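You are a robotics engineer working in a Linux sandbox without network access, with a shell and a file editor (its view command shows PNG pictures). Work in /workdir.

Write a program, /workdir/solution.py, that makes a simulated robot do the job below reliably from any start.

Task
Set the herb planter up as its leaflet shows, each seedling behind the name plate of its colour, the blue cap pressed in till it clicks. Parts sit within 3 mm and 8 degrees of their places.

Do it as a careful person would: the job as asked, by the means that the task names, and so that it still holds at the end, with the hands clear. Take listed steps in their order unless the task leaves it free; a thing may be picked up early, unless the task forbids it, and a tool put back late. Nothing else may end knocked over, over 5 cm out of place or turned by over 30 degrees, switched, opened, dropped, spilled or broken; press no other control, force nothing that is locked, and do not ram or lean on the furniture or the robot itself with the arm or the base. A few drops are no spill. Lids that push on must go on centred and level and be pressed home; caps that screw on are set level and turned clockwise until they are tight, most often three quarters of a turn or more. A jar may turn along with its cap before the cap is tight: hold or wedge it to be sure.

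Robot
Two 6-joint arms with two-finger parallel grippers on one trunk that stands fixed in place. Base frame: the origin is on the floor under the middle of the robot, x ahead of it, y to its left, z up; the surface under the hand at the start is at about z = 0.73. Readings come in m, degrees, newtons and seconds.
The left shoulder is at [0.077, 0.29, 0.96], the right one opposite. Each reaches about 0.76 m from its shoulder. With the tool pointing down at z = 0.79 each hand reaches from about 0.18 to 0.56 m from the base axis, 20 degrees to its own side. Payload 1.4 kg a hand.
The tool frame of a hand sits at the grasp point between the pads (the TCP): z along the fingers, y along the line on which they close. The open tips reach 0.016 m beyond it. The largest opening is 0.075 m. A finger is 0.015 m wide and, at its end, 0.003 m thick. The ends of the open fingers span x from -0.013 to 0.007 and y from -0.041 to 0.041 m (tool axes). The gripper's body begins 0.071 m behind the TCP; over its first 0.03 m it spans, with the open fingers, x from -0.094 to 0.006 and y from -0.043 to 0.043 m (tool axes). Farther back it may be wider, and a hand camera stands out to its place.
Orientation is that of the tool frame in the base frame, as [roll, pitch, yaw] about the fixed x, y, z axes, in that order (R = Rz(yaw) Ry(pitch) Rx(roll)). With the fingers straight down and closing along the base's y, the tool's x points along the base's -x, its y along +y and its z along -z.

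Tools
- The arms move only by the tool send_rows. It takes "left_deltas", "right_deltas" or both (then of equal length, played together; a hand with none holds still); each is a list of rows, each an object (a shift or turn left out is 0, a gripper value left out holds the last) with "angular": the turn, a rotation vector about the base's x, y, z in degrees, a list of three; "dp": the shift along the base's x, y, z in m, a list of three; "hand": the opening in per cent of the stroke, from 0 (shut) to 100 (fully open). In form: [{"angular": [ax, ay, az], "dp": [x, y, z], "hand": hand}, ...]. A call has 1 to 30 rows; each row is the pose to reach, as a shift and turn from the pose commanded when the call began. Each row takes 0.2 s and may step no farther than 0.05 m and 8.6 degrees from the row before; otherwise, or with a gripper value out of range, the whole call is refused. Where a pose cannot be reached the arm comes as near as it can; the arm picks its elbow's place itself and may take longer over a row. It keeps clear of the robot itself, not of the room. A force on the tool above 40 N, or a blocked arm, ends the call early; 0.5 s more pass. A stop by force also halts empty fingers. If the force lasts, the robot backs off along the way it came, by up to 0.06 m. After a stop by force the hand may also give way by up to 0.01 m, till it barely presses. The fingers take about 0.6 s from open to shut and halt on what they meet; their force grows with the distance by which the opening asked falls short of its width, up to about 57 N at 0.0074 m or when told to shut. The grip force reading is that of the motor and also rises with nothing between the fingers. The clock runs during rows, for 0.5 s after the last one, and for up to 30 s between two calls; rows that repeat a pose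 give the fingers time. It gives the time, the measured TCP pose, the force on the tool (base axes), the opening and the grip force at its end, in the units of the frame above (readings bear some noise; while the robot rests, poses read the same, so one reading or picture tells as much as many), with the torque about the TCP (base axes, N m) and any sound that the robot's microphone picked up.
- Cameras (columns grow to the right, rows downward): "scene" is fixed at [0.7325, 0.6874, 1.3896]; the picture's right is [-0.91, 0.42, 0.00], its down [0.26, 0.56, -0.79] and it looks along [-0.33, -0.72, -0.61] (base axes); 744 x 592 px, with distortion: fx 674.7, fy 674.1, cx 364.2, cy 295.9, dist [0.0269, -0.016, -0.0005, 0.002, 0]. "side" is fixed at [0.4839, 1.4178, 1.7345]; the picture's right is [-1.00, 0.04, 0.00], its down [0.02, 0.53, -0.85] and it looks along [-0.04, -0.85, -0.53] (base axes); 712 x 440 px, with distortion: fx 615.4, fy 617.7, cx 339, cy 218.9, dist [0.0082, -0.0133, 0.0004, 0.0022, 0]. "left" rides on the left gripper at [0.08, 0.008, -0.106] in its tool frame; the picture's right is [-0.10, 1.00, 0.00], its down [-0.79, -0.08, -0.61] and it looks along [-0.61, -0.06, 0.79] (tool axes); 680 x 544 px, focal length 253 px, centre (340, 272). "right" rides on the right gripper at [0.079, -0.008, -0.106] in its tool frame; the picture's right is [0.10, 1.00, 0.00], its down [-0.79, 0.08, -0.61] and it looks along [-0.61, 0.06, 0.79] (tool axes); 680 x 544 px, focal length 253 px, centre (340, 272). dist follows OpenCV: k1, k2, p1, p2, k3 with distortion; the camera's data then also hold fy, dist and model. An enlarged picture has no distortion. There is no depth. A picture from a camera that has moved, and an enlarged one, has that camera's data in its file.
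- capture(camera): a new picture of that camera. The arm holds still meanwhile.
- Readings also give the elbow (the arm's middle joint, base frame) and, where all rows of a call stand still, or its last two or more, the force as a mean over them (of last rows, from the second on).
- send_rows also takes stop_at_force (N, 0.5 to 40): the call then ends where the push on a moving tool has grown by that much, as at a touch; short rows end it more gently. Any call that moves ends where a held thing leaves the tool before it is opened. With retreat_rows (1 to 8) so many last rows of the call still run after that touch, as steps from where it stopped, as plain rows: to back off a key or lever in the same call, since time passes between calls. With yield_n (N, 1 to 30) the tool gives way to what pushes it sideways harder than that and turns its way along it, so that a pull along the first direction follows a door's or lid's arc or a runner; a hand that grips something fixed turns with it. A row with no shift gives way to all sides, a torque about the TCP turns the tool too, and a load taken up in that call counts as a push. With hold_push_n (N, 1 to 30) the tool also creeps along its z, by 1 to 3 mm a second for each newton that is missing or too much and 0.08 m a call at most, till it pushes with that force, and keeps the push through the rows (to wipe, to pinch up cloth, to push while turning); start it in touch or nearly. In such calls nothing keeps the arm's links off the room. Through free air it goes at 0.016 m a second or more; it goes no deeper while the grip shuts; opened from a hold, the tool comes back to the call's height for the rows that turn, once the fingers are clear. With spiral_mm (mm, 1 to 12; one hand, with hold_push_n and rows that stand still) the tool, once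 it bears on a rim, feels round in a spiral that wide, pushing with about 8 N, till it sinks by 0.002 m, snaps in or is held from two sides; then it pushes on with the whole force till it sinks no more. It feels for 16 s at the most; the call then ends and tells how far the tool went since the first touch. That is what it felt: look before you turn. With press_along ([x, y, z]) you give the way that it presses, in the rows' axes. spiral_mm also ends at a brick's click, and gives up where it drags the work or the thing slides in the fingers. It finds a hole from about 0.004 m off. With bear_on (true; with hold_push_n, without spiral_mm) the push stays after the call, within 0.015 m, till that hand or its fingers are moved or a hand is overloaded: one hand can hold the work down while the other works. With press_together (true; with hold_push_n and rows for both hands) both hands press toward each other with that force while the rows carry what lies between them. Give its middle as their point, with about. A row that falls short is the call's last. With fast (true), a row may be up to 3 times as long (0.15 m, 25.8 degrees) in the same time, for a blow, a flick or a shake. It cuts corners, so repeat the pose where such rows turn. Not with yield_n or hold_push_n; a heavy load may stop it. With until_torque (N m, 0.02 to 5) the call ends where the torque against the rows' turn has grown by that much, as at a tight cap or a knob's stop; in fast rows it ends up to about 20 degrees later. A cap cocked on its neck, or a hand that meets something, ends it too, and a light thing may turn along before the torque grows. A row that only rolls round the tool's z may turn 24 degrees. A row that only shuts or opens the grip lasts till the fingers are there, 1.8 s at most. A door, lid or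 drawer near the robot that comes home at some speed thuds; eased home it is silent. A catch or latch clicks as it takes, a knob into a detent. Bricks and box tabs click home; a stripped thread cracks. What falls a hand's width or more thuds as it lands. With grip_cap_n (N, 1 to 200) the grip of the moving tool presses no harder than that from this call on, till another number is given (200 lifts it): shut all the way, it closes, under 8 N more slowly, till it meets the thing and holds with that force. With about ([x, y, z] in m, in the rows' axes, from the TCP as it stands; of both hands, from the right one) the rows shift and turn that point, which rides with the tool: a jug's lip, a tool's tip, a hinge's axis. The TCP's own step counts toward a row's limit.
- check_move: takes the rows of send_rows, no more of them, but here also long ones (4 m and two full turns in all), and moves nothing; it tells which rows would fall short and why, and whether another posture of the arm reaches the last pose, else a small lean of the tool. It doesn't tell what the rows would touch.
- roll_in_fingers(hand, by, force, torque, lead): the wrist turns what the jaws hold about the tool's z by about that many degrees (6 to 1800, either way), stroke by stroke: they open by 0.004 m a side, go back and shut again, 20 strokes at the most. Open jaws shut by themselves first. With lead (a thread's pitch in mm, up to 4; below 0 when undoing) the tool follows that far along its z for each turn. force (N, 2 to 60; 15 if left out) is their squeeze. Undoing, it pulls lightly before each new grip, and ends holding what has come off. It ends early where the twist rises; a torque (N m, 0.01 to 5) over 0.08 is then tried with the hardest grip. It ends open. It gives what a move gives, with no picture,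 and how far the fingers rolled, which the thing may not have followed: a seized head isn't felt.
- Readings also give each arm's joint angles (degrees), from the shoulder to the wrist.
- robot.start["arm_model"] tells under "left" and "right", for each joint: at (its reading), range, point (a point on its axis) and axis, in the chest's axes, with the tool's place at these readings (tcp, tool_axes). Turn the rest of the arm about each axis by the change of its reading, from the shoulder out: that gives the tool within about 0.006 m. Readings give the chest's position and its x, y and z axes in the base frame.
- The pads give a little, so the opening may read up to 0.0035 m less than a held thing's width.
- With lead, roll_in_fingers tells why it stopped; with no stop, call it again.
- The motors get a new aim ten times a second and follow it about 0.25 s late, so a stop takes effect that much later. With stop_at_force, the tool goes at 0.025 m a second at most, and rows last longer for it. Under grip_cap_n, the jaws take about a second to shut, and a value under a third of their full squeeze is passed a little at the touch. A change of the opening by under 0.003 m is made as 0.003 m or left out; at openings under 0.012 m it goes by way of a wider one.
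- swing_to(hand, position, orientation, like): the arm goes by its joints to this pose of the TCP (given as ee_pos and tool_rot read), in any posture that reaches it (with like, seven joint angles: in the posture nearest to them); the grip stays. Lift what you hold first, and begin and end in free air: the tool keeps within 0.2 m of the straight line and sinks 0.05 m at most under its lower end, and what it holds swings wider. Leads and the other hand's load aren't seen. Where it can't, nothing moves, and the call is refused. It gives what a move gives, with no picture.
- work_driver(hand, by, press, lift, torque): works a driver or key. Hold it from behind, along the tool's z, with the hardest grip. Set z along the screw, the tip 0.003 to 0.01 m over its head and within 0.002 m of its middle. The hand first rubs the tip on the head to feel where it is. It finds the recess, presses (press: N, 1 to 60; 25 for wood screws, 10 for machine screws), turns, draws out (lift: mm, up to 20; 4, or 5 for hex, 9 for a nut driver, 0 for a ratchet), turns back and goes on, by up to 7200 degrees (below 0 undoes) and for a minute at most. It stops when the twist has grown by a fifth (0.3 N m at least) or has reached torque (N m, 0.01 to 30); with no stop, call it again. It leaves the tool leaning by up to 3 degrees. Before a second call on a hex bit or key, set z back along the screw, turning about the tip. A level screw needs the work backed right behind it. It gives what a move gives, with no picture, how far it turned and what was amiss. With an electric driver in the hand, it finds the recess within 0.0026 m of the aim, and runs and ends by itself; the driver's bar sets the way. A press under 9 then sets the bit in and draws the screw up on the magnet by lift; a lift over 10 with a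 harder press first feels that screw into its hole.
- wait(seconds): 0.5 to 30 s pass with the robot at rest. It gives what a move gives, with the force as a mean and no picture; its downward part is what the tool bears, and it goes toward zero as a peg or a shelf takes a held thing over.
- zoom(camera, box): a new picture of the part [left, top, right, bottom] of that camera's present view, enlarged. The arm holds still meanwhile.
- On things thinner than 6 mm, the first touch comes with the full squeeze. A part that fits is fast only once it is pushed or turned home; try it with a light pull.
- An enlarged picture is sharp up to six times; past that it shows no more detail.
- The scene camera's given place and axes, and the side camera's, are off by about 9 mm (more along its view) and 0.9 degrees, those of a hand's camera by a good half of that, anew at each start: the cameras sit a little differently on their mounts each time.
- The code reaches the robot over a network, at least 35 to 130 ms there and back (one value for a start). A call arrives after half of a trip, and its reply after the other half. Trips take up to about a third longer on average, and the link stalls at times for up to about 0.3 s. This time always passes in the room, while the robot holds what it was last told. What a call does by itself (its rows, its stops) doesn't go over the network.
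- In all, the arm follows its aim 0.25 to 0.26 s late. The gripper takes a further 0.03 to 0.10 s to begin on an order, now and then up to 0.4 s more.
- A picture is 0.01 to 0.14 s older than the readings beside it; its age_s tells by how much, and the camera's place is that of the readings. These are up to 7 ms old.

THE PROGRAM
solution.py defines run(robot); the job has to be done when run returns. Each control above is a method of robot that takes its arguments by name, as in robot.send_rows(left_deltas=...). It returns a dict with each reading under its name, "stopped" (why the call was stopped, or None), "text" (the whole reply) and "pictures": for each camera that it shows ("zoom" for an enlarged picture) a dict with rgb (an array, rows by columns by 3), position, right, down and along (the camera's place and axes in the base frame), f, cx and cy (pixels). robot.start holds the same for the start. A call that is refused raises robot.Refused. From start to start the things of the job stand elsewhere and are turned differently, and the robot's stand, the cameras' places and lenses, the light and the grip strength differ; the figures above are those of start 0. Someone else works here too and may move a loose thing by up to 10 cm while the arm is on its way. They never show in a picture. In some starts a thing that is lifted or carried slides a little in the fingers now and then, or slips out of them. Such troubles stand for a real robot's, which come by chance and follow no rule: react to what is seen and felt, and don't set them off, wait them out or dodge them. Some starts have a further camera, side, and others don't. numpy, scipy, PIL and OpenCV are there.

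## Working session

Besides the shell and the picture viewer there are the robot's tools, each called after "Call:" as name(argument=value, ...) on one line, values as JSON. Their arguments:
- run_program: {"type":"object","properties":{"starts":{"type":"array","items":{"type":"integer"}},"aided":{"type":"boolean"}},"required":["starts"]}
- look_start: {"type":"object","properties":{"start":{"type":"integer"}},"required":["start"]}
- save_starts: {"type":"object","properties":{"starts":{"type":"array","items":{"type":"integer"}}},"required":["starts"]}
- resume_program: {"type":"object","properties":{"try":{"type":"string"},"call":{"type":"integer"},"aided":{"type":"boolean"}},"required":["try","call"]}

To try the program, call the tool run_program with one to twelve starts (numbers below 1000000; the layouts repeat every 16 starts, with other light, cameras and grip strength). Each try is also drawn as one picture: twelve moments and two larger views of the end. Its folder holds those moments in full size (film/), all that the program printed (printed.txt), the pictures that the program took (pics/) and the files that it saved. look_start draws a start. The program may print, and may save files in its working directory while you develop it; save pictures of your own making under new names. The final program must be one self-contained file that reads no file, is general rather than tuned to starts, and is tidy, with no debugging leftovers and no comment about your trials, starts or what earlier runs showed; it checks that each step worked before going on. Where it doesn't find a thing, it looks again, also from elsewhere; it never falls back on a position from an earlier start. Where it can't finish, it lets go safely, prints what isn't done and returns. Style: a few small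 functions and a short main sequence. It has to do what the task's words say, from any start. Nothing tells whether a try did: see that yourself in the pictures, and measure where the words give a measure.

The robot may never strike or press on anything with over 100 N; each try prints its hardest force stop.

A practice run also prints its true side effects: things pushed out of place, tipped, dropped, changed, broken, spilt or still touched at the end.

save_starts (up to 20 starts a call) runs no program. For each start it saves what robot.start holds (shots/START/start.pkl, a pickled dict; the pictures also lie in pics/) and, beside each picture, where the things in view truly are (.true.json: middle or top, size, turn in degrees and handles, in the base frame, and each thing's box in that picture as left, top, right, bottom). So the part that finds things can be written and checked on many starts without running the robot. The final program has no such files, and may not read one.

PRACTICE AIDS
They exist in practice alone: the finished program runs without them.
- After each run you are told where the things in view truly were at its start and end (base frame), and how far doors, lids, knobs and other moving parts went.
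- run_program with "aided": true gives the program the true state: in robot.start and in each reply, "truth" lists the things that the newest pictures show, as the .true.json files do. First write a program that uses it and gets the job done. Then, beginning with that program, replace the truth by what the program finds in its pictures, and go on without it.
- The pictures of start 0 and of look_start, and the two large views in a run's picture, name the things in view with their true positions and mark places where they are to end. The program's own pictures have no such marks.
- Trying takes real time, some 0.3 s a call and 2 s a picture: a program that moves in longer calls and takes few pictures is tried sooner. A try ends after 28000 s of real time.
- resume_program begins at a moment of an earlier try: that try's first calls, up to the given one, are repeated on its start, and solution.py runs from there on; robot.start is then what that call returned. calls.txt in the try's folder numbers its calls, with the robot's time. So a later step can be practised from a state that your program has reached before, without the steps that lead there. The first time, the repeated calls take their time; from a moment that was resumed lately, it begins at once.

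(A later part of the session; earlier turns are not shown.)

Call:
run_program(starts=[295,296,297,298,299,300,301,302,303])

```text
start 295: the program ran to its end; ended at 768 s after 747 calls; force stops 0; side effects: none; picture: runs/067_start295/film.png
truly, at the start (base frame, m): planter lid middle [0.647, -0.061, 0.738], turned 89.0 degrees; growing cup middle [0.475, 0.211, 0.752], turned 129.0 degrees; basil seedling middle [0.492, -0.219, 0.772], turned -115.0 degrees; basil name plate middle [0.336, -0.005, 0.754], turned -81.0 degrees; growing cup middle [0.569, 0.176, 0.752], turned 0.0 degrees; chives seedling middle [0.577, -0.16, 0.772], turned 90.0 degrees; chives name plate middle [0.312, 0.143, 0.754], turned -81.0 degrees; growing cup middle [0.494, 0.303, 0.752], turned 16.0 degrees; thyme seedling middle [0.402, -0.17, 0.772], turned -99.0 degrees; thyme name plate middle [0.324, 0.069, 0.754], turned -81.0 degrees; dipstick middle [0.299, -0.096, 0.77], turned -67.0 degrees; filler cap middle [0.382, -0.241, 0.74], turned -48.0 degrees; label rack middle [0.324, 0.069, 0.738], turned -81.0 degrees; planter trough middle [0.446, 0.01, 0.761], turned -90.0 degrees; dipstick block middle [0.299, -0.096, 0.744], turned -67.0 degrees; wooden tray middle [0.46, -0.42, 0.747], turned -90.0 degrees
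truly, at the end (base frame, m): planter lid middle [0.46, 0.01, 0.793], turned -90.0 degrees; growing cup middle [0.462, -0.024, 0.787], turned 105.0 degrees; basil seedling middle [0.462, 0.102, 0.811], turned -79.0 degrees; basil name plate middle [0.406, 0.102, 0.756], turned -91.0 degrees; growing cup middle [0.461, 0.103, 0.787], turned -83.0 degrees; chives seedling middle [0.461, 0.038, 0.811], turned 127.0 degrees; chives name plate middle [0.406, 0.038, 0.756], turned -91.0 degrees; growing cup middle [0.46, 0.038, 0.787], turned -80.0 degrees; thyme seedling middle [0.46, -0.025, 0.811], turned -87.0 degrees; thyme name plate middle [0.407, -0.025, 0.756], turned -90.0 degrees; dipstick middle [0.461, -0.106, 0.783], turned -17.0 degrees; filler cap middle [0.46, -0.076, 0.804], turned -28.0 degrees; plum jar middle [0.37, 0.405, 0.753], turned -108.0 degrees; lemon jar middle [0.455, 0.405, 0.753], turned -90.0 degrees; cherry jar middle [0.37, 0.49, 0.753], turned -117.0 degrees; wooden tray middle [0.46, -0.42, 0.747], turned -90.0 degrees
The planter is set up.

start 296: the program ran to its end; ended at 718 s after 621 calls; force stops 0; side effects: none; picture: runs/067_start296/film.png
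truly, at the start (base frame, m): planter lid middle [0.622, 0.107, 0.738], turned -82.0 degrees; growing cup middle [0.515, 0.141, 0.752], turned 13.0 degrees; basil seedling middle [0.449, -0.3, 0.772], turned -111.0 degrees; basil name plate middle [0.334, -0.078, 0.754], turned -79.0 degrees; growing cup middle [0.42, 0.126, 0.752], turned 52.0 degrees; chives seedling middle [0.572, -0.258, 0.772], turned 139.0 degrees; chives name plate middle [0.305, 0.069, 0.754], turned -79.0 degrees; growing cup middle [0.621, -0.174, 0.752], turned -74.0 degrees; thyme seedling middle [0.395, -0.29, 0.772], turned -90.0 degrees; thyme name plate middle [0.32, -0.004, 0.754], turned -79.0 degrees; dipstick middle [0.294, -0.194, 0.77], turned -87.0 degrees; filler cap middle [0.304, -0.29, 0.74], turned -75.0 degrees; dipstick block middle [0.294, -0.194, 0.744], turned -87.0 degrees; label rack middle [0.32, -0.004, 0.738], turned -79.0 degrees; plum jar middle [0.37, 0.305, 0.753], turned -108.0 degrees; planter trough middle [0.446, -0.09, 0.761], turned -90.0 degrees
truly, at the end (base frame, m): planter lid middle [0.46, -0.09, 0.793], turned -90.0 degrees; growing cup middle [0.461, -0.127, 0.787], turned -11.0 degrees; basil seedling middle [0.461, 0.001, 0.811], turned -75.0 degrees; basil name plate middle [0.406, 0.002, 0.756], turned -90.0 degrees; growing cup middle [0.459, -0.063, 0.787], turned 28.0 degrees; chives seedling middle [0.46, -0.063, 0.811], turned 164.0 degrees; chives name plate middle [0.406, -0.063, 0.756], turned -90.0 degrees; growing cup middle [0.46, 0.001, 0.787], turned -26.0 degrees; thyme seedling middle [0.461, -0.127, 0.811], turned -66.0 degrees; thyme name plate middle [0.407, -0.127, 0.756], turned -90.0 degrees; dipstick middle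 [0.461, -0.206, 0.783], turned -27.0 degrees; filler cap middle [0.46, -0.176, 0.804], turned -117.0 degrees; plum jar middle [0.37, 0.305, 0.753], turned -108.0 degrees; cherry jar middle [0.37, 0.39, 0.753], turned -117.0 degrees; lemon jar middle [0.455, 0.305, 0.753], turned -90.0 degrees; apricot jar middle [0.455, 0.39, 0.753], turned -99.0 degrees
Looking again, as the lid is not where it was.
The planter is set up.

start 297: the program ran to its end; ended at 656 s after 637 calls; force stops 0; side effects: none; picture: runs/067_start297/film.png
truly, at the start (base frame, m): planter lid middle [0.41, 0.261, 0.738], turned 147.0 degrees; growing cup middle [0.194, 0.147, 0.752], turned 62.0 degrees; basil seedling middle [0.618, 0.026, 0.772], turned -58.0 degrees; basil name plate middle [0.341, -0.053, 0.754], turned -57.0 degrees; growing cup middle [0.299, 0.171, 0.752], turned 60.0 degrees; chives seedling middle [0.636, -0.061, 0.772], turned 16.0 degrees; chives name plate middle [0.259, 0.072, 0.754], turned -57.0 degrees; growing cup middle [0.576, 0.119, 0.752], turned 78.0 degrees; thyme seedling middle [0.584, -0.152, 0.772], turned -33.0 degrees; thyme name plate middle [0.3, 0.01, 0.754], turned -57.0 degrees; dipstick middle [0.437, -0.14, 0.77], turned -71.0 degrees; filler cap middle [0.5, -0.203, 0.74], turned -25.0 degrees; lemon jar middle [0.177, 0.325, 0.753], turned -45.0 degrees; fig jar middle [0.237, 0.385, 0.753], turned -27.0 degrees; planter trough middle [0.45, 0.04, 0.761], turned -45.0 degrees; plum jar middle [0.117, 0.265, 0.753], turned -63.0 degrees
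truly, at the end (base frame, m): planter lid middle [0.459, 0.05, 0.793], turned -45.0 degrees; growing cup middle [0.394, 0.116, 0.787], turned 14.0 degrees; basil seedling middle [0.395, 0.116, 0.811], turned -45.0 degrees; basil name plate middle [0.356, 0.076, 0.756], turned -45.0 degrees; growing cup middle [0.486, 0.025, 0.787], turned 60.0 degrees; chives seedling middle [0.44, 0.07, 0.811], turned 40.0 degrees; chives name plate middle [0.402, 0.032, 0.756], turned -45.0 degrees; growing cup middle [0.44, 0.07, 0.787], turned 51.0 degrees; thyme seedling middle [0.485, 0.024, 0.811], turned -9.0 degrees; thyme name plate middle [0.447, -0.014, 0.756], turned -45.0 degrees; dipstick middle [0.542, -0.032, 0.783], turned -59.0 degrees; filler cap middle [0.52, -0.011, 0.804], turned -5.0 degrees; address label middle [0.297, 0.495, 0.805], turned -45.0 degrees; fig jar middle [0.237, 0.385, 0.753], turned -27.0 degrees; lemon jar middle [0.177, 0.325, 0.753], turned -45.0 degrees; label feeder middle [0.315, 0.513, 0.767], turned -45.0 degrees
The planter is set up.

start 298: the program ran to its end; ended at 706 s after 692 calls; force stops 0; side effects: none; picture: runs/067_start298/film.png
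truly, at the start (base frame, m): planter lid middle [0.672, 0.112, 0.738], turned 135.0 degrees; growing cup middle [0.265, 0.153, 0.752], turned -84.0 degrees; basil seedling middle [0.702, -0.122, 0.772], turned 90.0 degrees; basil name plate middle [0.441, -0.088, 0.754], turned -62.0 degrees; growing cup middle [0.376, 0.159, 0.752], turned -45.0 degrees; chives seedling middle [0.718, -0.027, 0.772], turned -141.0 degrees; chives name plate middle [0.371, 0.044, 0.754], turned -62.0 degrees; growing cup middle [0.396, 0.291, 0.752], turned 10.0 degrees; thyme seedling middle [0.624, -0.107, 0.772], turned 152.0 degrees; thyme name plate middle [0.406, -0.022, 0.754], turned -62.0 degrees; dipstick middle [0.538, -0.114, 0.77], turned -75.0 degrees; filler cap middle [0.593, -0.222, 0.74], turned -19.0 degrees; label rack middle [0.406, -0.022, 0.738], turned -62.0 degrees; lemon jar middle [0.247, 0.325, 0.753], turned -45.0 degrees; plum jar middle [0.187, 0.265, 0.753], turned -63.0 degrees; planter trough middle [0.52, 0.04, 0.761], turned -45.0 degrees
truly, at the end (base frame, m): planter lid middle [0.532, 0.051, 0.793], turned -45.0 degrees; growing cup middle [0.512, 0.071, 0.787], turned -59.0 degrees; basil seedling middle [0.466, 0.115, 0.811], turned 114.0 degrees; basil name plate middle [0.428, 0.076, 0.756], turned -45.0 degrees; growing cup middle [0.558, 0.026, 0.787], turned -70.0 degrees; chives seedling middle [0.512, 0.07, 0.811], turned -156.0 degrees; chives name plate middle [0.474, 0.031, 0.756], turned -44.0 degrees; growing cup middle [0.467, 0.116, 0.787], turned -37.0 degrees; thyme seedling middle [0.557, 0.025, 0.811], turned 162.0 degrees; thyme name plate middle [0.52, -0.013, 0.756], turned -45.0 degrees; dipstick middle [0.616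, -0.03, 0.783], turned -75.0 degrees; filler cap middle [0.593, -0.009, 0.804], turned 4.0 degrees; address label middle [0.368, 0.495, 0.805], turned -45.0 degrees; fig jar middle [0.308, 0.385, 0.753], turned -27.0 degrees; lemon jar middle [0.247, 0.325, 0.753], turned -45.0 degrees; lime jar middle [0.247, 0.445, 0.753], turned -36.0 degrees
The planter is set up.

start 299: the program ran to its end; ended at 691 s after 669 calls; force stops 0; side effects: none; picture: runs/067_start299/film.png
truly, at the start (base frame, m): planter lid middle [0.58, 0.218, 0.738], turned 149.0 degrees; growing cup middle [0.206, 0.146, 0.752], turned 152.0 degrees; basil seedling middle [0.633, -0.059, 0.772], turned 84.0 degrees; basil name plate middle [0.423, -0.07, 0.754], turned -61.0 degrees; growing cup middle [0.238, 0.258, 0.752], turned -168.0 degrees; chives seedling middle [0.713, -0.024, 0.772], turned -72.0 degrees; chives name plate middle [0.349, 0.061, 0.754], turned -61.0 degrees; growing cup middle [0.341, 0.271, 0.752], turned -46.0 degrees; thyme seedling middle [0.602, -0.116, 0.772], turned -37.0 degrees; thyme name plate middle [0.386, -0.004, 0.754], turned -61.0 degrees; dipstick middle [0.492, -0.112, 0.77], turned -50.0 degrees; filler cap middle [0.555, -0.161, 0.74], turned -23.0 degrees; plum jar middle [0.152, 0.301, 0.753], turned -63.0 degrees; lemon jar middle [0.212, 0.361, 0.753], turned -45.0 degrees; label rack middle [0.386, -0.004, 0.738], turned -61.0 degrees; planter trough middle [0.485, 0.075, 0.761], turned -45.0 degrees
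truly, at the end (base frame, m): planter lid middle [0.496, 0.085, 0.793], turned -45.0 degrees; growing cup middle [0.476, 0.106, 0.787], turned 67.0 degrees; basil seedling middle [0.431, 0.15, 0.811], turned 109.0 degrees; basil name plate middle [0.392, 0.112, 0.756], turned -45.0 degrees; growing cup middle [0.43, 0.15, 0.787], turned 155.0 degrees; chives seedling middle [0.477, 0.105, 0.811], turned -48.0 degrees; chives name plate middle [0.437, 0.067, 0.756], turned -46.0 degrees; growing cup middle [0.521, 0.059, 0.787], turned -94.0 degrees; thyme seedling middle [0.521, 0.058, 0.811], turned -24.0 degrees; thyme name plate middle [0.482, 0.021, 0.756], turned -45.0 degrees; dipstick middle [0.579, 0.003, 0.783], turned -37.0 degrees; filler cap middle [0.557, 0.024, 0.804], turned -17.0 degrees; fig jar middle [0.272, 0.421, 0.753], turned -27.0 degrees; lemon jar middle [0.212, 0.361, 0.753], turned -45.0 degrees; address label middle [0.332, 0.53, 0.805], turned -45.0 degrees; plum jar middle [0.152, 0.301, 0.753], turned -63.0 degrees
The planter is set up.

start 300: the program ran to its end; ended at 739 s after 647 calls; force stops 0; side effects: none; picture: runs/067_start300/film.png
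truly, at the start (base frame, m): planter lid middle [0.467, 0.259, 0.738], turned 118.0 degrees; growing cup middle [0.199, 0.132, 0.752], turned -124.0 degrees; basil seedling middle [0.614, 0.033, 0.772], turned -35.0 degrees; basil name plate middle [0.338, -0.07, 0.754], turned -52.0 degrees; growing cup middle [0.314, 0.182, 0.752], turned 150.0 degrees; chives seedling middle [0.62, -0.09, 0.772], turned -170.0 degrees; chives name plate middle [0.246, 0.048, 0.754], turned -52.0 degrees; growing cup middle [0.267, 0.296, 0.752], turned -50.0 degrees; thyme seedling middle [0.56, -0.12, 0.772], turned -174.0 degrees; thyme name plate middle [0.292, -0.011, 0.754], turned -52.0 degrees; dipstick middle [0.458, -0.105, 0.77], turned -69.0 degrees; filler cap middle [0.485, -0.167, 0.74], turned -36.0 degrees; label rack middle [0.292, -0.011, 0.738], turned -52.0 degrees; planter trough middle [0.45, 0.04, 0.761], turned -45.0 degrees; lemon jar middle [0.177, 0.325, 0.753], turned -45.0 degrees; plum jar middle [0.117, 0.265, 0.753], turned -63.0 degrees
truly, at the end (base frame, m): planter lid middle [0.46, 0.05, 0.793], turned -45.0 degrees; growing cup middle [0.485, 0.024, 0.787], turned -17.0 degrees; basil seedling middle [0.394, 0.115, 0.811], turned -23.0 degrees; basil name plate middle [0.356, 0.076, 0.756], turned -45.0 degrees; growing cup middle [0.44, 0.069, 0.787], turned 116.0 degrees; chives seedling middle [0.44, 0.069, 0.811], turned -145.0 degrees; chives name plate middle [0.401, 0.032, 0.756], turned -45.0 degrees; growing cup middle [0.395, 0.114, 0.787], turned -98.0 degrees; thyme seedling middle [0.485, 0.024, 0.811], turned -162.0 degrees; thyme name plate middle [0.447, -0.013, 0.756], turned -45.0 degrees; dipstick middle [0.542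, -0.033, 0.783], turned -57.0 degrees; filler cap middle [0.521, -0.011, 0.804], turned -24.0 degrees; address label middle [0.297, 0.495, 0.805], turned -45.0 degrees; fig jar middle [0.237, 0.385, 0.753], turned -27.0 degrees; lemon jar middle [0.177, 0.325, 0.753], turned -45.0 degrees; label feeder middle [0.315, 0.513, 0.767], turned -45.0 degrees
The planter is set up.

start 301: the program ran to its end; ended at 903 s after 718 calls; force stops 0; side effects: none; picture: runs/067_start301/film.png
truly, at the start (base frame, m): planter lid middle [0.585, -0.151, 0.738], turned 36.0 degrees; growing cup middle [0.599, 0.225, 0.752], turned -54.0 degrees; basil seedling middle [0.317, -0.216, 0.772], turned -138.0 degrees; basil name plate middle [0.366, 0.035, 0.754], turned -137.0 degrees; growing cup middle [0.695, 0.111, 0.752], turned -116.0 degrees; chives seedling middle [0.368, -0.192, 0.772], turned -148.0 degrees; chives name plate middle [0.475, 0.138, 0.754], turned -137.0 degrees; growing cup middle [0.747, 0.019, 0.752], turned 21.0 degrees; thyme seedling middle [0.319, -0.135, 0.772], turned -150.0 degrees; thyme name plate middle [0.421, 0.087, 0.754], turned -137.0 degrees; dipstick middle [0.272, -0.048, 0.77], turned -130.0 degrees; filler cap middle [0.246, -0.138, 0.74], turned -155.0 degrees; label rack middle [0.421, 0.087, 0.738], turned -137.0 degrees; dipstick block middle [0.272, -0.048, 0.744], turned -130.0 degrees; planter trough middle [0.464, -0.026, 0.761], turned -135.0 degrees; wooden tray middle [0.17, -0.339, 0.747], turned -135.0 degrees
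truly, at the end (base frame, m): planter lid middle [0.474, -0.036, 0.793], turned -135.0 degrees; growing cup middle [0.494, -0.017, 0.787], turned -78.0 degrees; basil seedling middle [0.539, 0.028, 0.811], turned -113.0 degrees; basil name plate middle [0.501, 0.067, 0.756], turned -135.0 degrees; growing cup middle [0.539, 0.029, 0.787], turned -104.0 degrees; chives seedling middle [0.494, -0.017, 0.811], turned -137.0 degrees; chives name plate middle [0.455, 0.022, 0.756], turned -135.0 degrees; growing cup middle [0.448, -0.062, 0.787], turned -3.0 degrees; thyme seedling middle [0.448, -0.062, 0.811], turned -162.0 degrees; thyme name plate middle [0.41, -0.023, 0.756], turned -135.0 degrees; dipstick middle [0.393, -0.118, 0.783], turned -141.0 degrees; filler cap middle [0.413, -0.097, 0.804], turned 145.0 degrees; wooden tray middle [0.17, -0.339, 0.747], turned -135.0 degrees; label rack middle [0.42, 0.088, 0.738], turned -136.0 degrees; dipstick block middle [0.275, -0.044, 0.744], turned -130.0 degrees; planter trough middle [0.464, -0.026, 0.761], turned -135.0 degrees
Looking again, as the lid is not where it was.
The planter is set up.

start 302: the program ran to its end; ended at 674 s after 486 calls; force stops 0; side effects: hb stick is still touched; picture: runs/067_start302/film.png
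truly, at the start (base frame, m): planter lid middle [0.63, 0.162, 0.738], turned 161.0 degrees; growing cup middle [0.321, 0.142, 0.752], turned -22.0 degrees; basil seedling middle [0.677, -0.07, 0.772], turned 136.0 degrees; basil name plate middle [0.431, -0.077, 0.754], turned -40.0 degrees; growing cup middle [0.398, 0.315, 0.752], turned 107.0 degrees; chives seedling middle [0.723, -0.026, 0.772], turned 45.0 degrees; chives name plate middle [0.317, 0.02, 0.754], turned -40.0 degrees; growing cup middle [0.268, 0.22, 0.752], turned -89.0 degrees; thyme seedling middle [0.618, -0.116, 0.772], turned -16.0 degrees; thyme name plate middle [0.374, -0.029, 0.754], turned -40.0 degrees; dipstick middle [0.522, -0.172, 0.77], turned -50.0 degrees; filler cap middle [0.58, -0.226, 0.74], turned -65.0 degrees; plum jar middle [0.187, 0.265, 0.753], turned -63.0 degrees; lemon jar middle [0.247, 0.325, 0.753], turned -45.0 degrees; fig jar middle [0.308, 0.385, 0.753], turned -27.0 degrees; cherry jar middle [0.127, 0.325, 0.753], turned -72.0 degrees
truly, at the end (base frame, m): planter lid middle [0.599, 0.147, 0.746], turned -30.0 degrees; growing cup middle [0.321, 0.142, 0.752], turned -22.0 degrees; basil seedling middle [0.677, -0.07, 0.772], turned 136.0 degrees; basil name plate middle [0.427, 0.076, 0.756], turned -45.0 degrees; growing cup middle [0.398, 0.315, 0.752], turned 107.0 degrees; chives seedling middle [0.723, -0.026, 0.772], turned 45.0 degrees; chives name plate middle [0.473, 0.032, 0.756], turned -45.0 degrees; growing cup middle [0.268, 0.22, 0.752], turned -89.0 degrees; thyme seedling middle [0.618, -0.116, 0.772], turned -16.0 degrees; thyme name plate middle [0.518, -0.014, 0.756], turned -45.0 degrees; dipstick middle [0.409, -0.054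, 0.802], turned -64.0 degrees; filler cap middle [0.674, 0.103, 0.741], turned -16.0 degrees; label rack middle [0.376, -0.026, 0.738], turned -40.0 degrees; dipstick block middle [0.524, -0.174, 0.744], turned -50.0 degrees; planter trough middle [0.521, 0.04, 0.761], turned -45.0 degrees; plum jar middle [0.187, 0.265, 0.753], turned -63.0 degrees
Looking again, as the arm did not get where it was sent.
Looking again, as the arm did not get where it was sent.
Looking again, as the arm did not get where it was sent.
Looking again, as the arm did not get where it was sent.
Looking again, as the arm did not get where it was sent.
Looking again, as the arm did not get where it was sent.
Looking again, as the arm did not get where it was sent.
Looking again, as the arm did not get where it was sent.
Looking again, as the arm did not get where it was sent.
Looking again, as the arm did not get where it was sent.
Looking again, as the arm did not get where it was sent.
Looking again, as the arm did not get where it was sent.
Looking again, as the arm did not get where it was sent.
Looking again, as the arm did not get where it was sent.
Looking again, as the arm did not get where it was sent.
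No last look, as the arm did not get where it was sent.
Not seen in place: lid, cap, dipstick, cup 1, cup 2, cup 3, basil seedling, chives seedling, thyme seedling.

start 303: the program ran to its end; ended at 1014 s after 898 calls; force stops 0; side effects: none; picture: runs/067_start303/film.png
truly, at the start (base frame, m): planter lid middle [0.593, -0.086, 0.738], turned -144.0 degrees; growing cup middle [0.541, 0.181, 0.752], turned 42.0 degrees; basil seedling middle [0.32, -0.205, 0.772], turned -107.0 degrees; basil name plate middle [0.355, 0.014, 0.754], turned -126.0 degrees; growing cup middle [0.773, 0.079, 0.752], turned -21.0 degrees; chives seedling middle [0.388, -0.218, 0.772], turned 148.0 degrees; chives name plate middle [0.442, 0.136, 0.754], turned -126.0 degrees; growing cup middle [0.606, 0.213, 0.752], turned 44.0 degrees; thyme seedling middle [0.301, -0.119, 0.772], turned -156.0 degrees; thyme name plate middle [0.398, 0.075, 0.754], turned -126.0 degrees; dipstick middle [0.288, -0.032, 0.77], turned -137.0 degrees; filler cap middle [0.225, -0.115, 0.74], turned -26.0 degrees; dipstick block middle [0.288, -0.032, 0.744], turned -137.0 degrees; label rack middle [0.398, 0.075, 0.738], turned -126.0 degrees; planter trough middle [0.464, -0.026, 0.761], turned -135.0 degrees; wooden tray middle [0.17, -0.339, 0.747], turned -135.0 degrees
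truly, at the end (base frame, m): planter lid middle [0.474, -0.036, 0.793], turned -135.0 degrees; growing cup middle [0.494, -0.017, 0.787], turned 18.0 degrees; basil seedling middle [0.539, 0.029, 0.811], turned -73.0 degrees; basil name plate middle [0.501, 0.069, 0.756], turned -135.0 degrees; growing cup middle [0.449, -0.063, 0.787], turned -67.0 degrees; chives seedling middle [0.495, -0.017, 0.811], turned 173.0 degrees; chives name plate middle [0.455, 0.022, 0.756], turned -135.0 degrees; growing cup middle [0.539, 0.029, 0.787], turned 40.0 degrees; thyme seedling middle [0.449, -0.061, 0.811], turned -164.0 degrees; thyme name plate middle [0.41, -0.023, 0.756], turned -135.0 degrees; dipstick middle [0.392, -0.118, 0.783], turned -149.0 degrees; filler cap middle [0.413, -0.097, 0.804], turned -87.0 degrees; wooden tray middle [0.17, -0.339, 0.747], turned -135.0 degrees; label rack middle [0.4, 0.074, 0.738], turned -126.0 degrees; dipstick block middle [0.29, -0.03, 0.744], turned -137.0 degrees; planter trough middle [0.464, -0.026, 0.761], turned -135.0 degrees
Looking again, as the lid sits askew in the fingers.
Looking again, as the lid does not show clearly where it was put.
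The planter is set up.
```

```bash
cd /workdir; rm -f dev/noside.txt; grep -v "moving" runs/067_start302/log.txt | sed -n '/call .* cap/,$p' | cut -c1-330 | head -56
```

```text
[32 573s] --- call 251 cap
[32 574s] cap right final width 27 depth 6 [  5.7 456.6 -39.1 144.6  -9.5 -11.8] [ 28.3 530.2  24.9 142.9   0.1   1.8]
[32 580s] route 4 2 3.22 1025.77
[33 587s] pick 2 0.93 [-1.5 -1.5 48.8 -1.1  0.6 -0.7] [-0.4  6.3 -1.5  2.2 -0.7 -3.6]
[34 593s] pick 2 0.99 [ 0.5  0.1 -0.6  0.5 -0.4 -0.4] [-0.4  4.7 -2.3  1.7 -0.7 -3.3]
[34 597s] held 25.50 0.97 [-0.3 -0.5 -0.1  0.1 -0.1  0.1]
[35 616s] hover [-2.4 -4.3 17.8 -0.5  0.4  0.3] 1.06 [104. 108.  nan  98.] [-0.1 -0.5 -0.3  0.  -0.1  0.2]
[36 628s] hover [ 0.3  0.5  0.  -0.  -0.1 -0.2] 1.07 [107. 105.  nan  98.] [-0.1 -0.5 -0.3  0.  -0.1  0.2]
[36 634s] press None 4 {} [ 0.6  0.5 -0.9 -0.  -0.2 -0. ] [-3.6, -1.3, 8.1] heard: snap
[36 634s] lower 0.00 [ 0.5  0.6 -0.9  0.  -0.2 -0.1]
[37 643s] placed [100. 104. 105. 102.] [-0.  -0.   0.1 -0.2  0.3  0. ]
[37 643s] turn dipstick 2.90
[37 643s] --- call 289 dipstick
[37 644s] dipstick left final width 16 depth 7 [-45.3 554.7 -13.2 129.3   0.7   3. ] [-30.2 540.6  -0.2 129.6   3.1   5. ]
[38 657s] pick 2 1.00 [ 5.5  8.2 36.6  2.3 -0.3 -1.3] [ 0.5  2.9 -6.6  1.3  1.3  0.5]
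[39 664s] pick 2 0.89 [-0.2  0.9 -1.   0.3  0.2 -0.1] [ 0.7  3.5 -6.8  1.5  1.4  0.6]
[39 670s] held 14.60 0.47 [ 0.1  0.7  0.  -0.2  0.   0.2]
[39 691s] refind dipstick 0.48 0.67 [-3.2  0.  -2.1  0.3  0.2  0.2]
[40 692s] hover [-3.9 -0.7 24.9  0.   1.5 -0.2] 1.04 [ 98. 102.  42.  16.] [-3.1  1.2 -2.2  0.5  0.6 -0.1]
[40 705s] refind dipstick 0.70 0.62 [ 0.3 -0.   1.7  1.  -1.3  0.8]
[41 705s] hover [0.6 0.9 4.4 0.6 0.1 0.2] 1.03 [ 98. 103.  32.  24.] [-3.2  1.1 -2.   0.3  1.5  0.1]
[41 718s] refind dipstick 0.68 0.63 [ 0.1 -0.1  1.3  1.  -2.8  0.9]
[42 719s] hover [-1.1  1.7 -2.4  0.9  0.8 -0.2] 1.02 [ 97. 104.  32.  18.] [-3.3  1.  -1.8  0.2  2.6  0.3]
[42 732s] refind dipstick 0.70 0.68 [-0.6 -0.3  1.  -1.5 -2.5 -1.1]
[43 733s] hover [-0.2 -0.1 -3.7 -0.1 -0.4  0.2] 1.02 [ 96. 105.  36.  29.] [-3.2  1.  -1.9  0.1  2.2  0.3]
[43 739s] press None 4 {} [ 3.1 -2.6 49.4 -0.9 -1.1  0. ] [-2.9, 1.8, 6.3] 
[43 772s] press None 6 {'spiral_mm': 4} [12.3 -6.3 44.9 -7.2 -6.4 -0. ] [-7.3, 2.8, 12.3] the left tool went since the first touch: [0.0006, 0.0008, -0.0023]
[43 777s] TROUBLE the arm did not get where it was sent
[43 792s] TROUBLE the arm did not get where it was sent
[43 806s] refind lid 0.41 0.42 [-1.5  0.7 -0.3 -0.5  1.2  0.2]
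[43 806s] lost lid 0.28
[43 806s] refind lid 0.43 0.41 [ 0.4  0.9 -0.8 -0.1 -0.1 -0.3]
[43 806s] seat lid 0.28
[43 817s] find lid 3 0.79 0.79@580,129 0.63@585,123 0.45@795,-190 0.39@779,-210 0.34@841,-125 0.46@803,-169 0.43@782,-208 0.31@828,-156
[43 817s] refind cap 0.27 0.27 [ 0.7  0.2 -2.2  0.8 -0.6 -1.2]
[43 817s] lost cap 0.15
[43 817s] refind cap 0.24 0.48 [ 0.2  0.1 -7.  -0.7  0.7  0.6]
[43 817s] seat cap 0.52
[43 819s] find cap 3 0.70 0.13@467,-287 0.19@384,462 0.24@401,-172 0.16@247,-231 nan@399,337 -0.03@177,-253 0.21@215,-242 0.19@216,-213
[44 856s] refind lid 0.65 0.96 [ 2.8 -0.2  0.2  0.  -3.4 -1.9]
[44 856s] refind cap 0.38 0.97 [  0.2  -0.4 -15.6  -4.8   5.1  -0.2]
[44 856s] seat cap 0.99
[45 859s] turn dipstick 2.18
[45 859s] --- call 358 dipstick
[45 872s] refind dipstick 0.28 1.02 [  3.5  -0.4  -1.   -0.6 -41.1  -1.8]
[46 876s] hover [ 31.5 -32.7  35.2 -31.6 -27.7   0.9] 0.95 [101. 107.  93.  67.] [  0.2   0.9  -2.3  -0.5 -40.3  -1.4]
[47 888s] hover [-81.2  80.4   7.1  -0.2  -0.6   0.1] 1.04 [100. 104.  99. 102.] [  0.6   1.   -3.   -0.5 -40.5  -1.4]
[48 900s] hover [-84.4  82.2   6.9   0.4   0.2   0.2] 1.05 [ 90. 105.  93. 105.] [  0.5   1.   -2.9  -0.6 -40.5  -1.3]
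[49 912s] hover [-82.1  78.8   6.7  -0.2  -0.4  -0.4] 1.06 [ 94. 104.  96. 107.] [  0.6   1.   -3.   -0.6 -40.5  -1.3]
[50 925s] hover [-86.8  84.3   1.3   0.7   0.7   0.2] 1.07 [100. 104.  92. 107.] [  0.6   0.9  -3.1  -0.8 -40.3  -1.2]
[50 929s] press None 4 {} [-86.2  83.4  43.6   0.8   1.   -0. ] [8.1, -3.8, 4.4] 
[50 935s] TROUBLE the arm did not get where it was sent
[50 939s] route 7 5 2.89 1042.58
[50 958s] refind lid 0.32 0.95 [ 5.8 23.1  0.5  0.1  0.   5.3]
[51 960s] turn dipstick 4.71
[51 960s] --- call 403 dipstick
```

View /workdir/runs/067_start302/film.png

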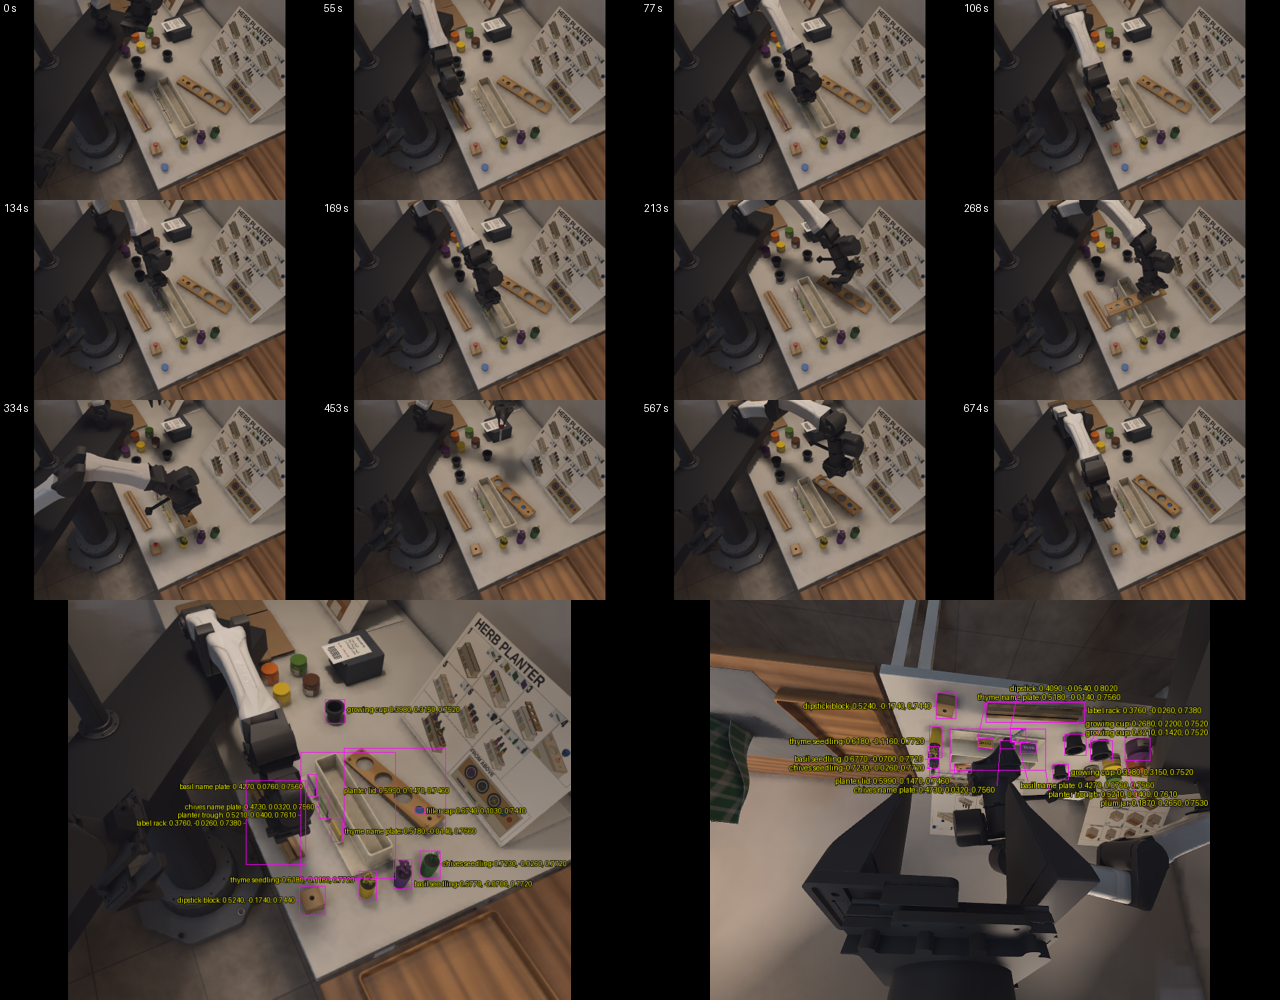

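```bash
cd /workdir; python3 -c "
import cv2,numpy as np
a=cv2.imread('runs/067_start302/o039.jpg'); b=cv2.imread('runs/067_start302/o043.jpg'); print(a.shape,b.shape)
cv2.imwrite('tmp/v.png',np.vstack([a[:,:1400],b]))"; sed -n '/^3[0-4][0-9] /p' runs/067_start302/calls.txt | tr '\n' ';' | cut -c1-1200
```

```text
(544, 1400, 3) (1088, 1400, 3)
300 366.7 s zoom;301 368.6 s send_rows;302 369.7 s wait;303 370.8 s wait;304 371.0 s zoom;305 372.8 s send_rows;306 375.9 s send_rows;307 377.1 s wait;308 378.2 s wait;309 378.3 s capture;310 379.9 s wait;311 381.0 s wait;312 381.1 s capture;313 381.3 s zoom;314 381.4 s zoom;315 381.6 s zoom;316 385.8 s send_rows;317 386.9 s wait;318 388.0 s wait;319 388.1 s capture;320 388.3 s zoom;321 388.4 s zoom;322 388.6 s zoom;323 392.3 s send_rows;324 393.4 s wait;325 393.5 s capture;326 393.7 s zoom;327 393.8 s zoom;328 394.0 s zoom;329 397.9 s send_rows;330 399.0 s wait;331 400.1 s wait;332 400.3 s capture;333 400.4 s zoom;334 400.6 s zoom;335 400.7 s zoom;336 404.2 s send_rows;337 421.1 s send_rows;338 423.3 s send_rows;339 425.1 s send_rows;340 426.4 s send_rows;341 431.1 s send_rows;342 432.3 s send_rows;343 434.0 s send_rows;344 434.1 s zoom;345 435.2 s wait;346 436.4 s wait;347 436.5 s zoom;348 437.6 s wait;349 437.8 s zoom;
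```

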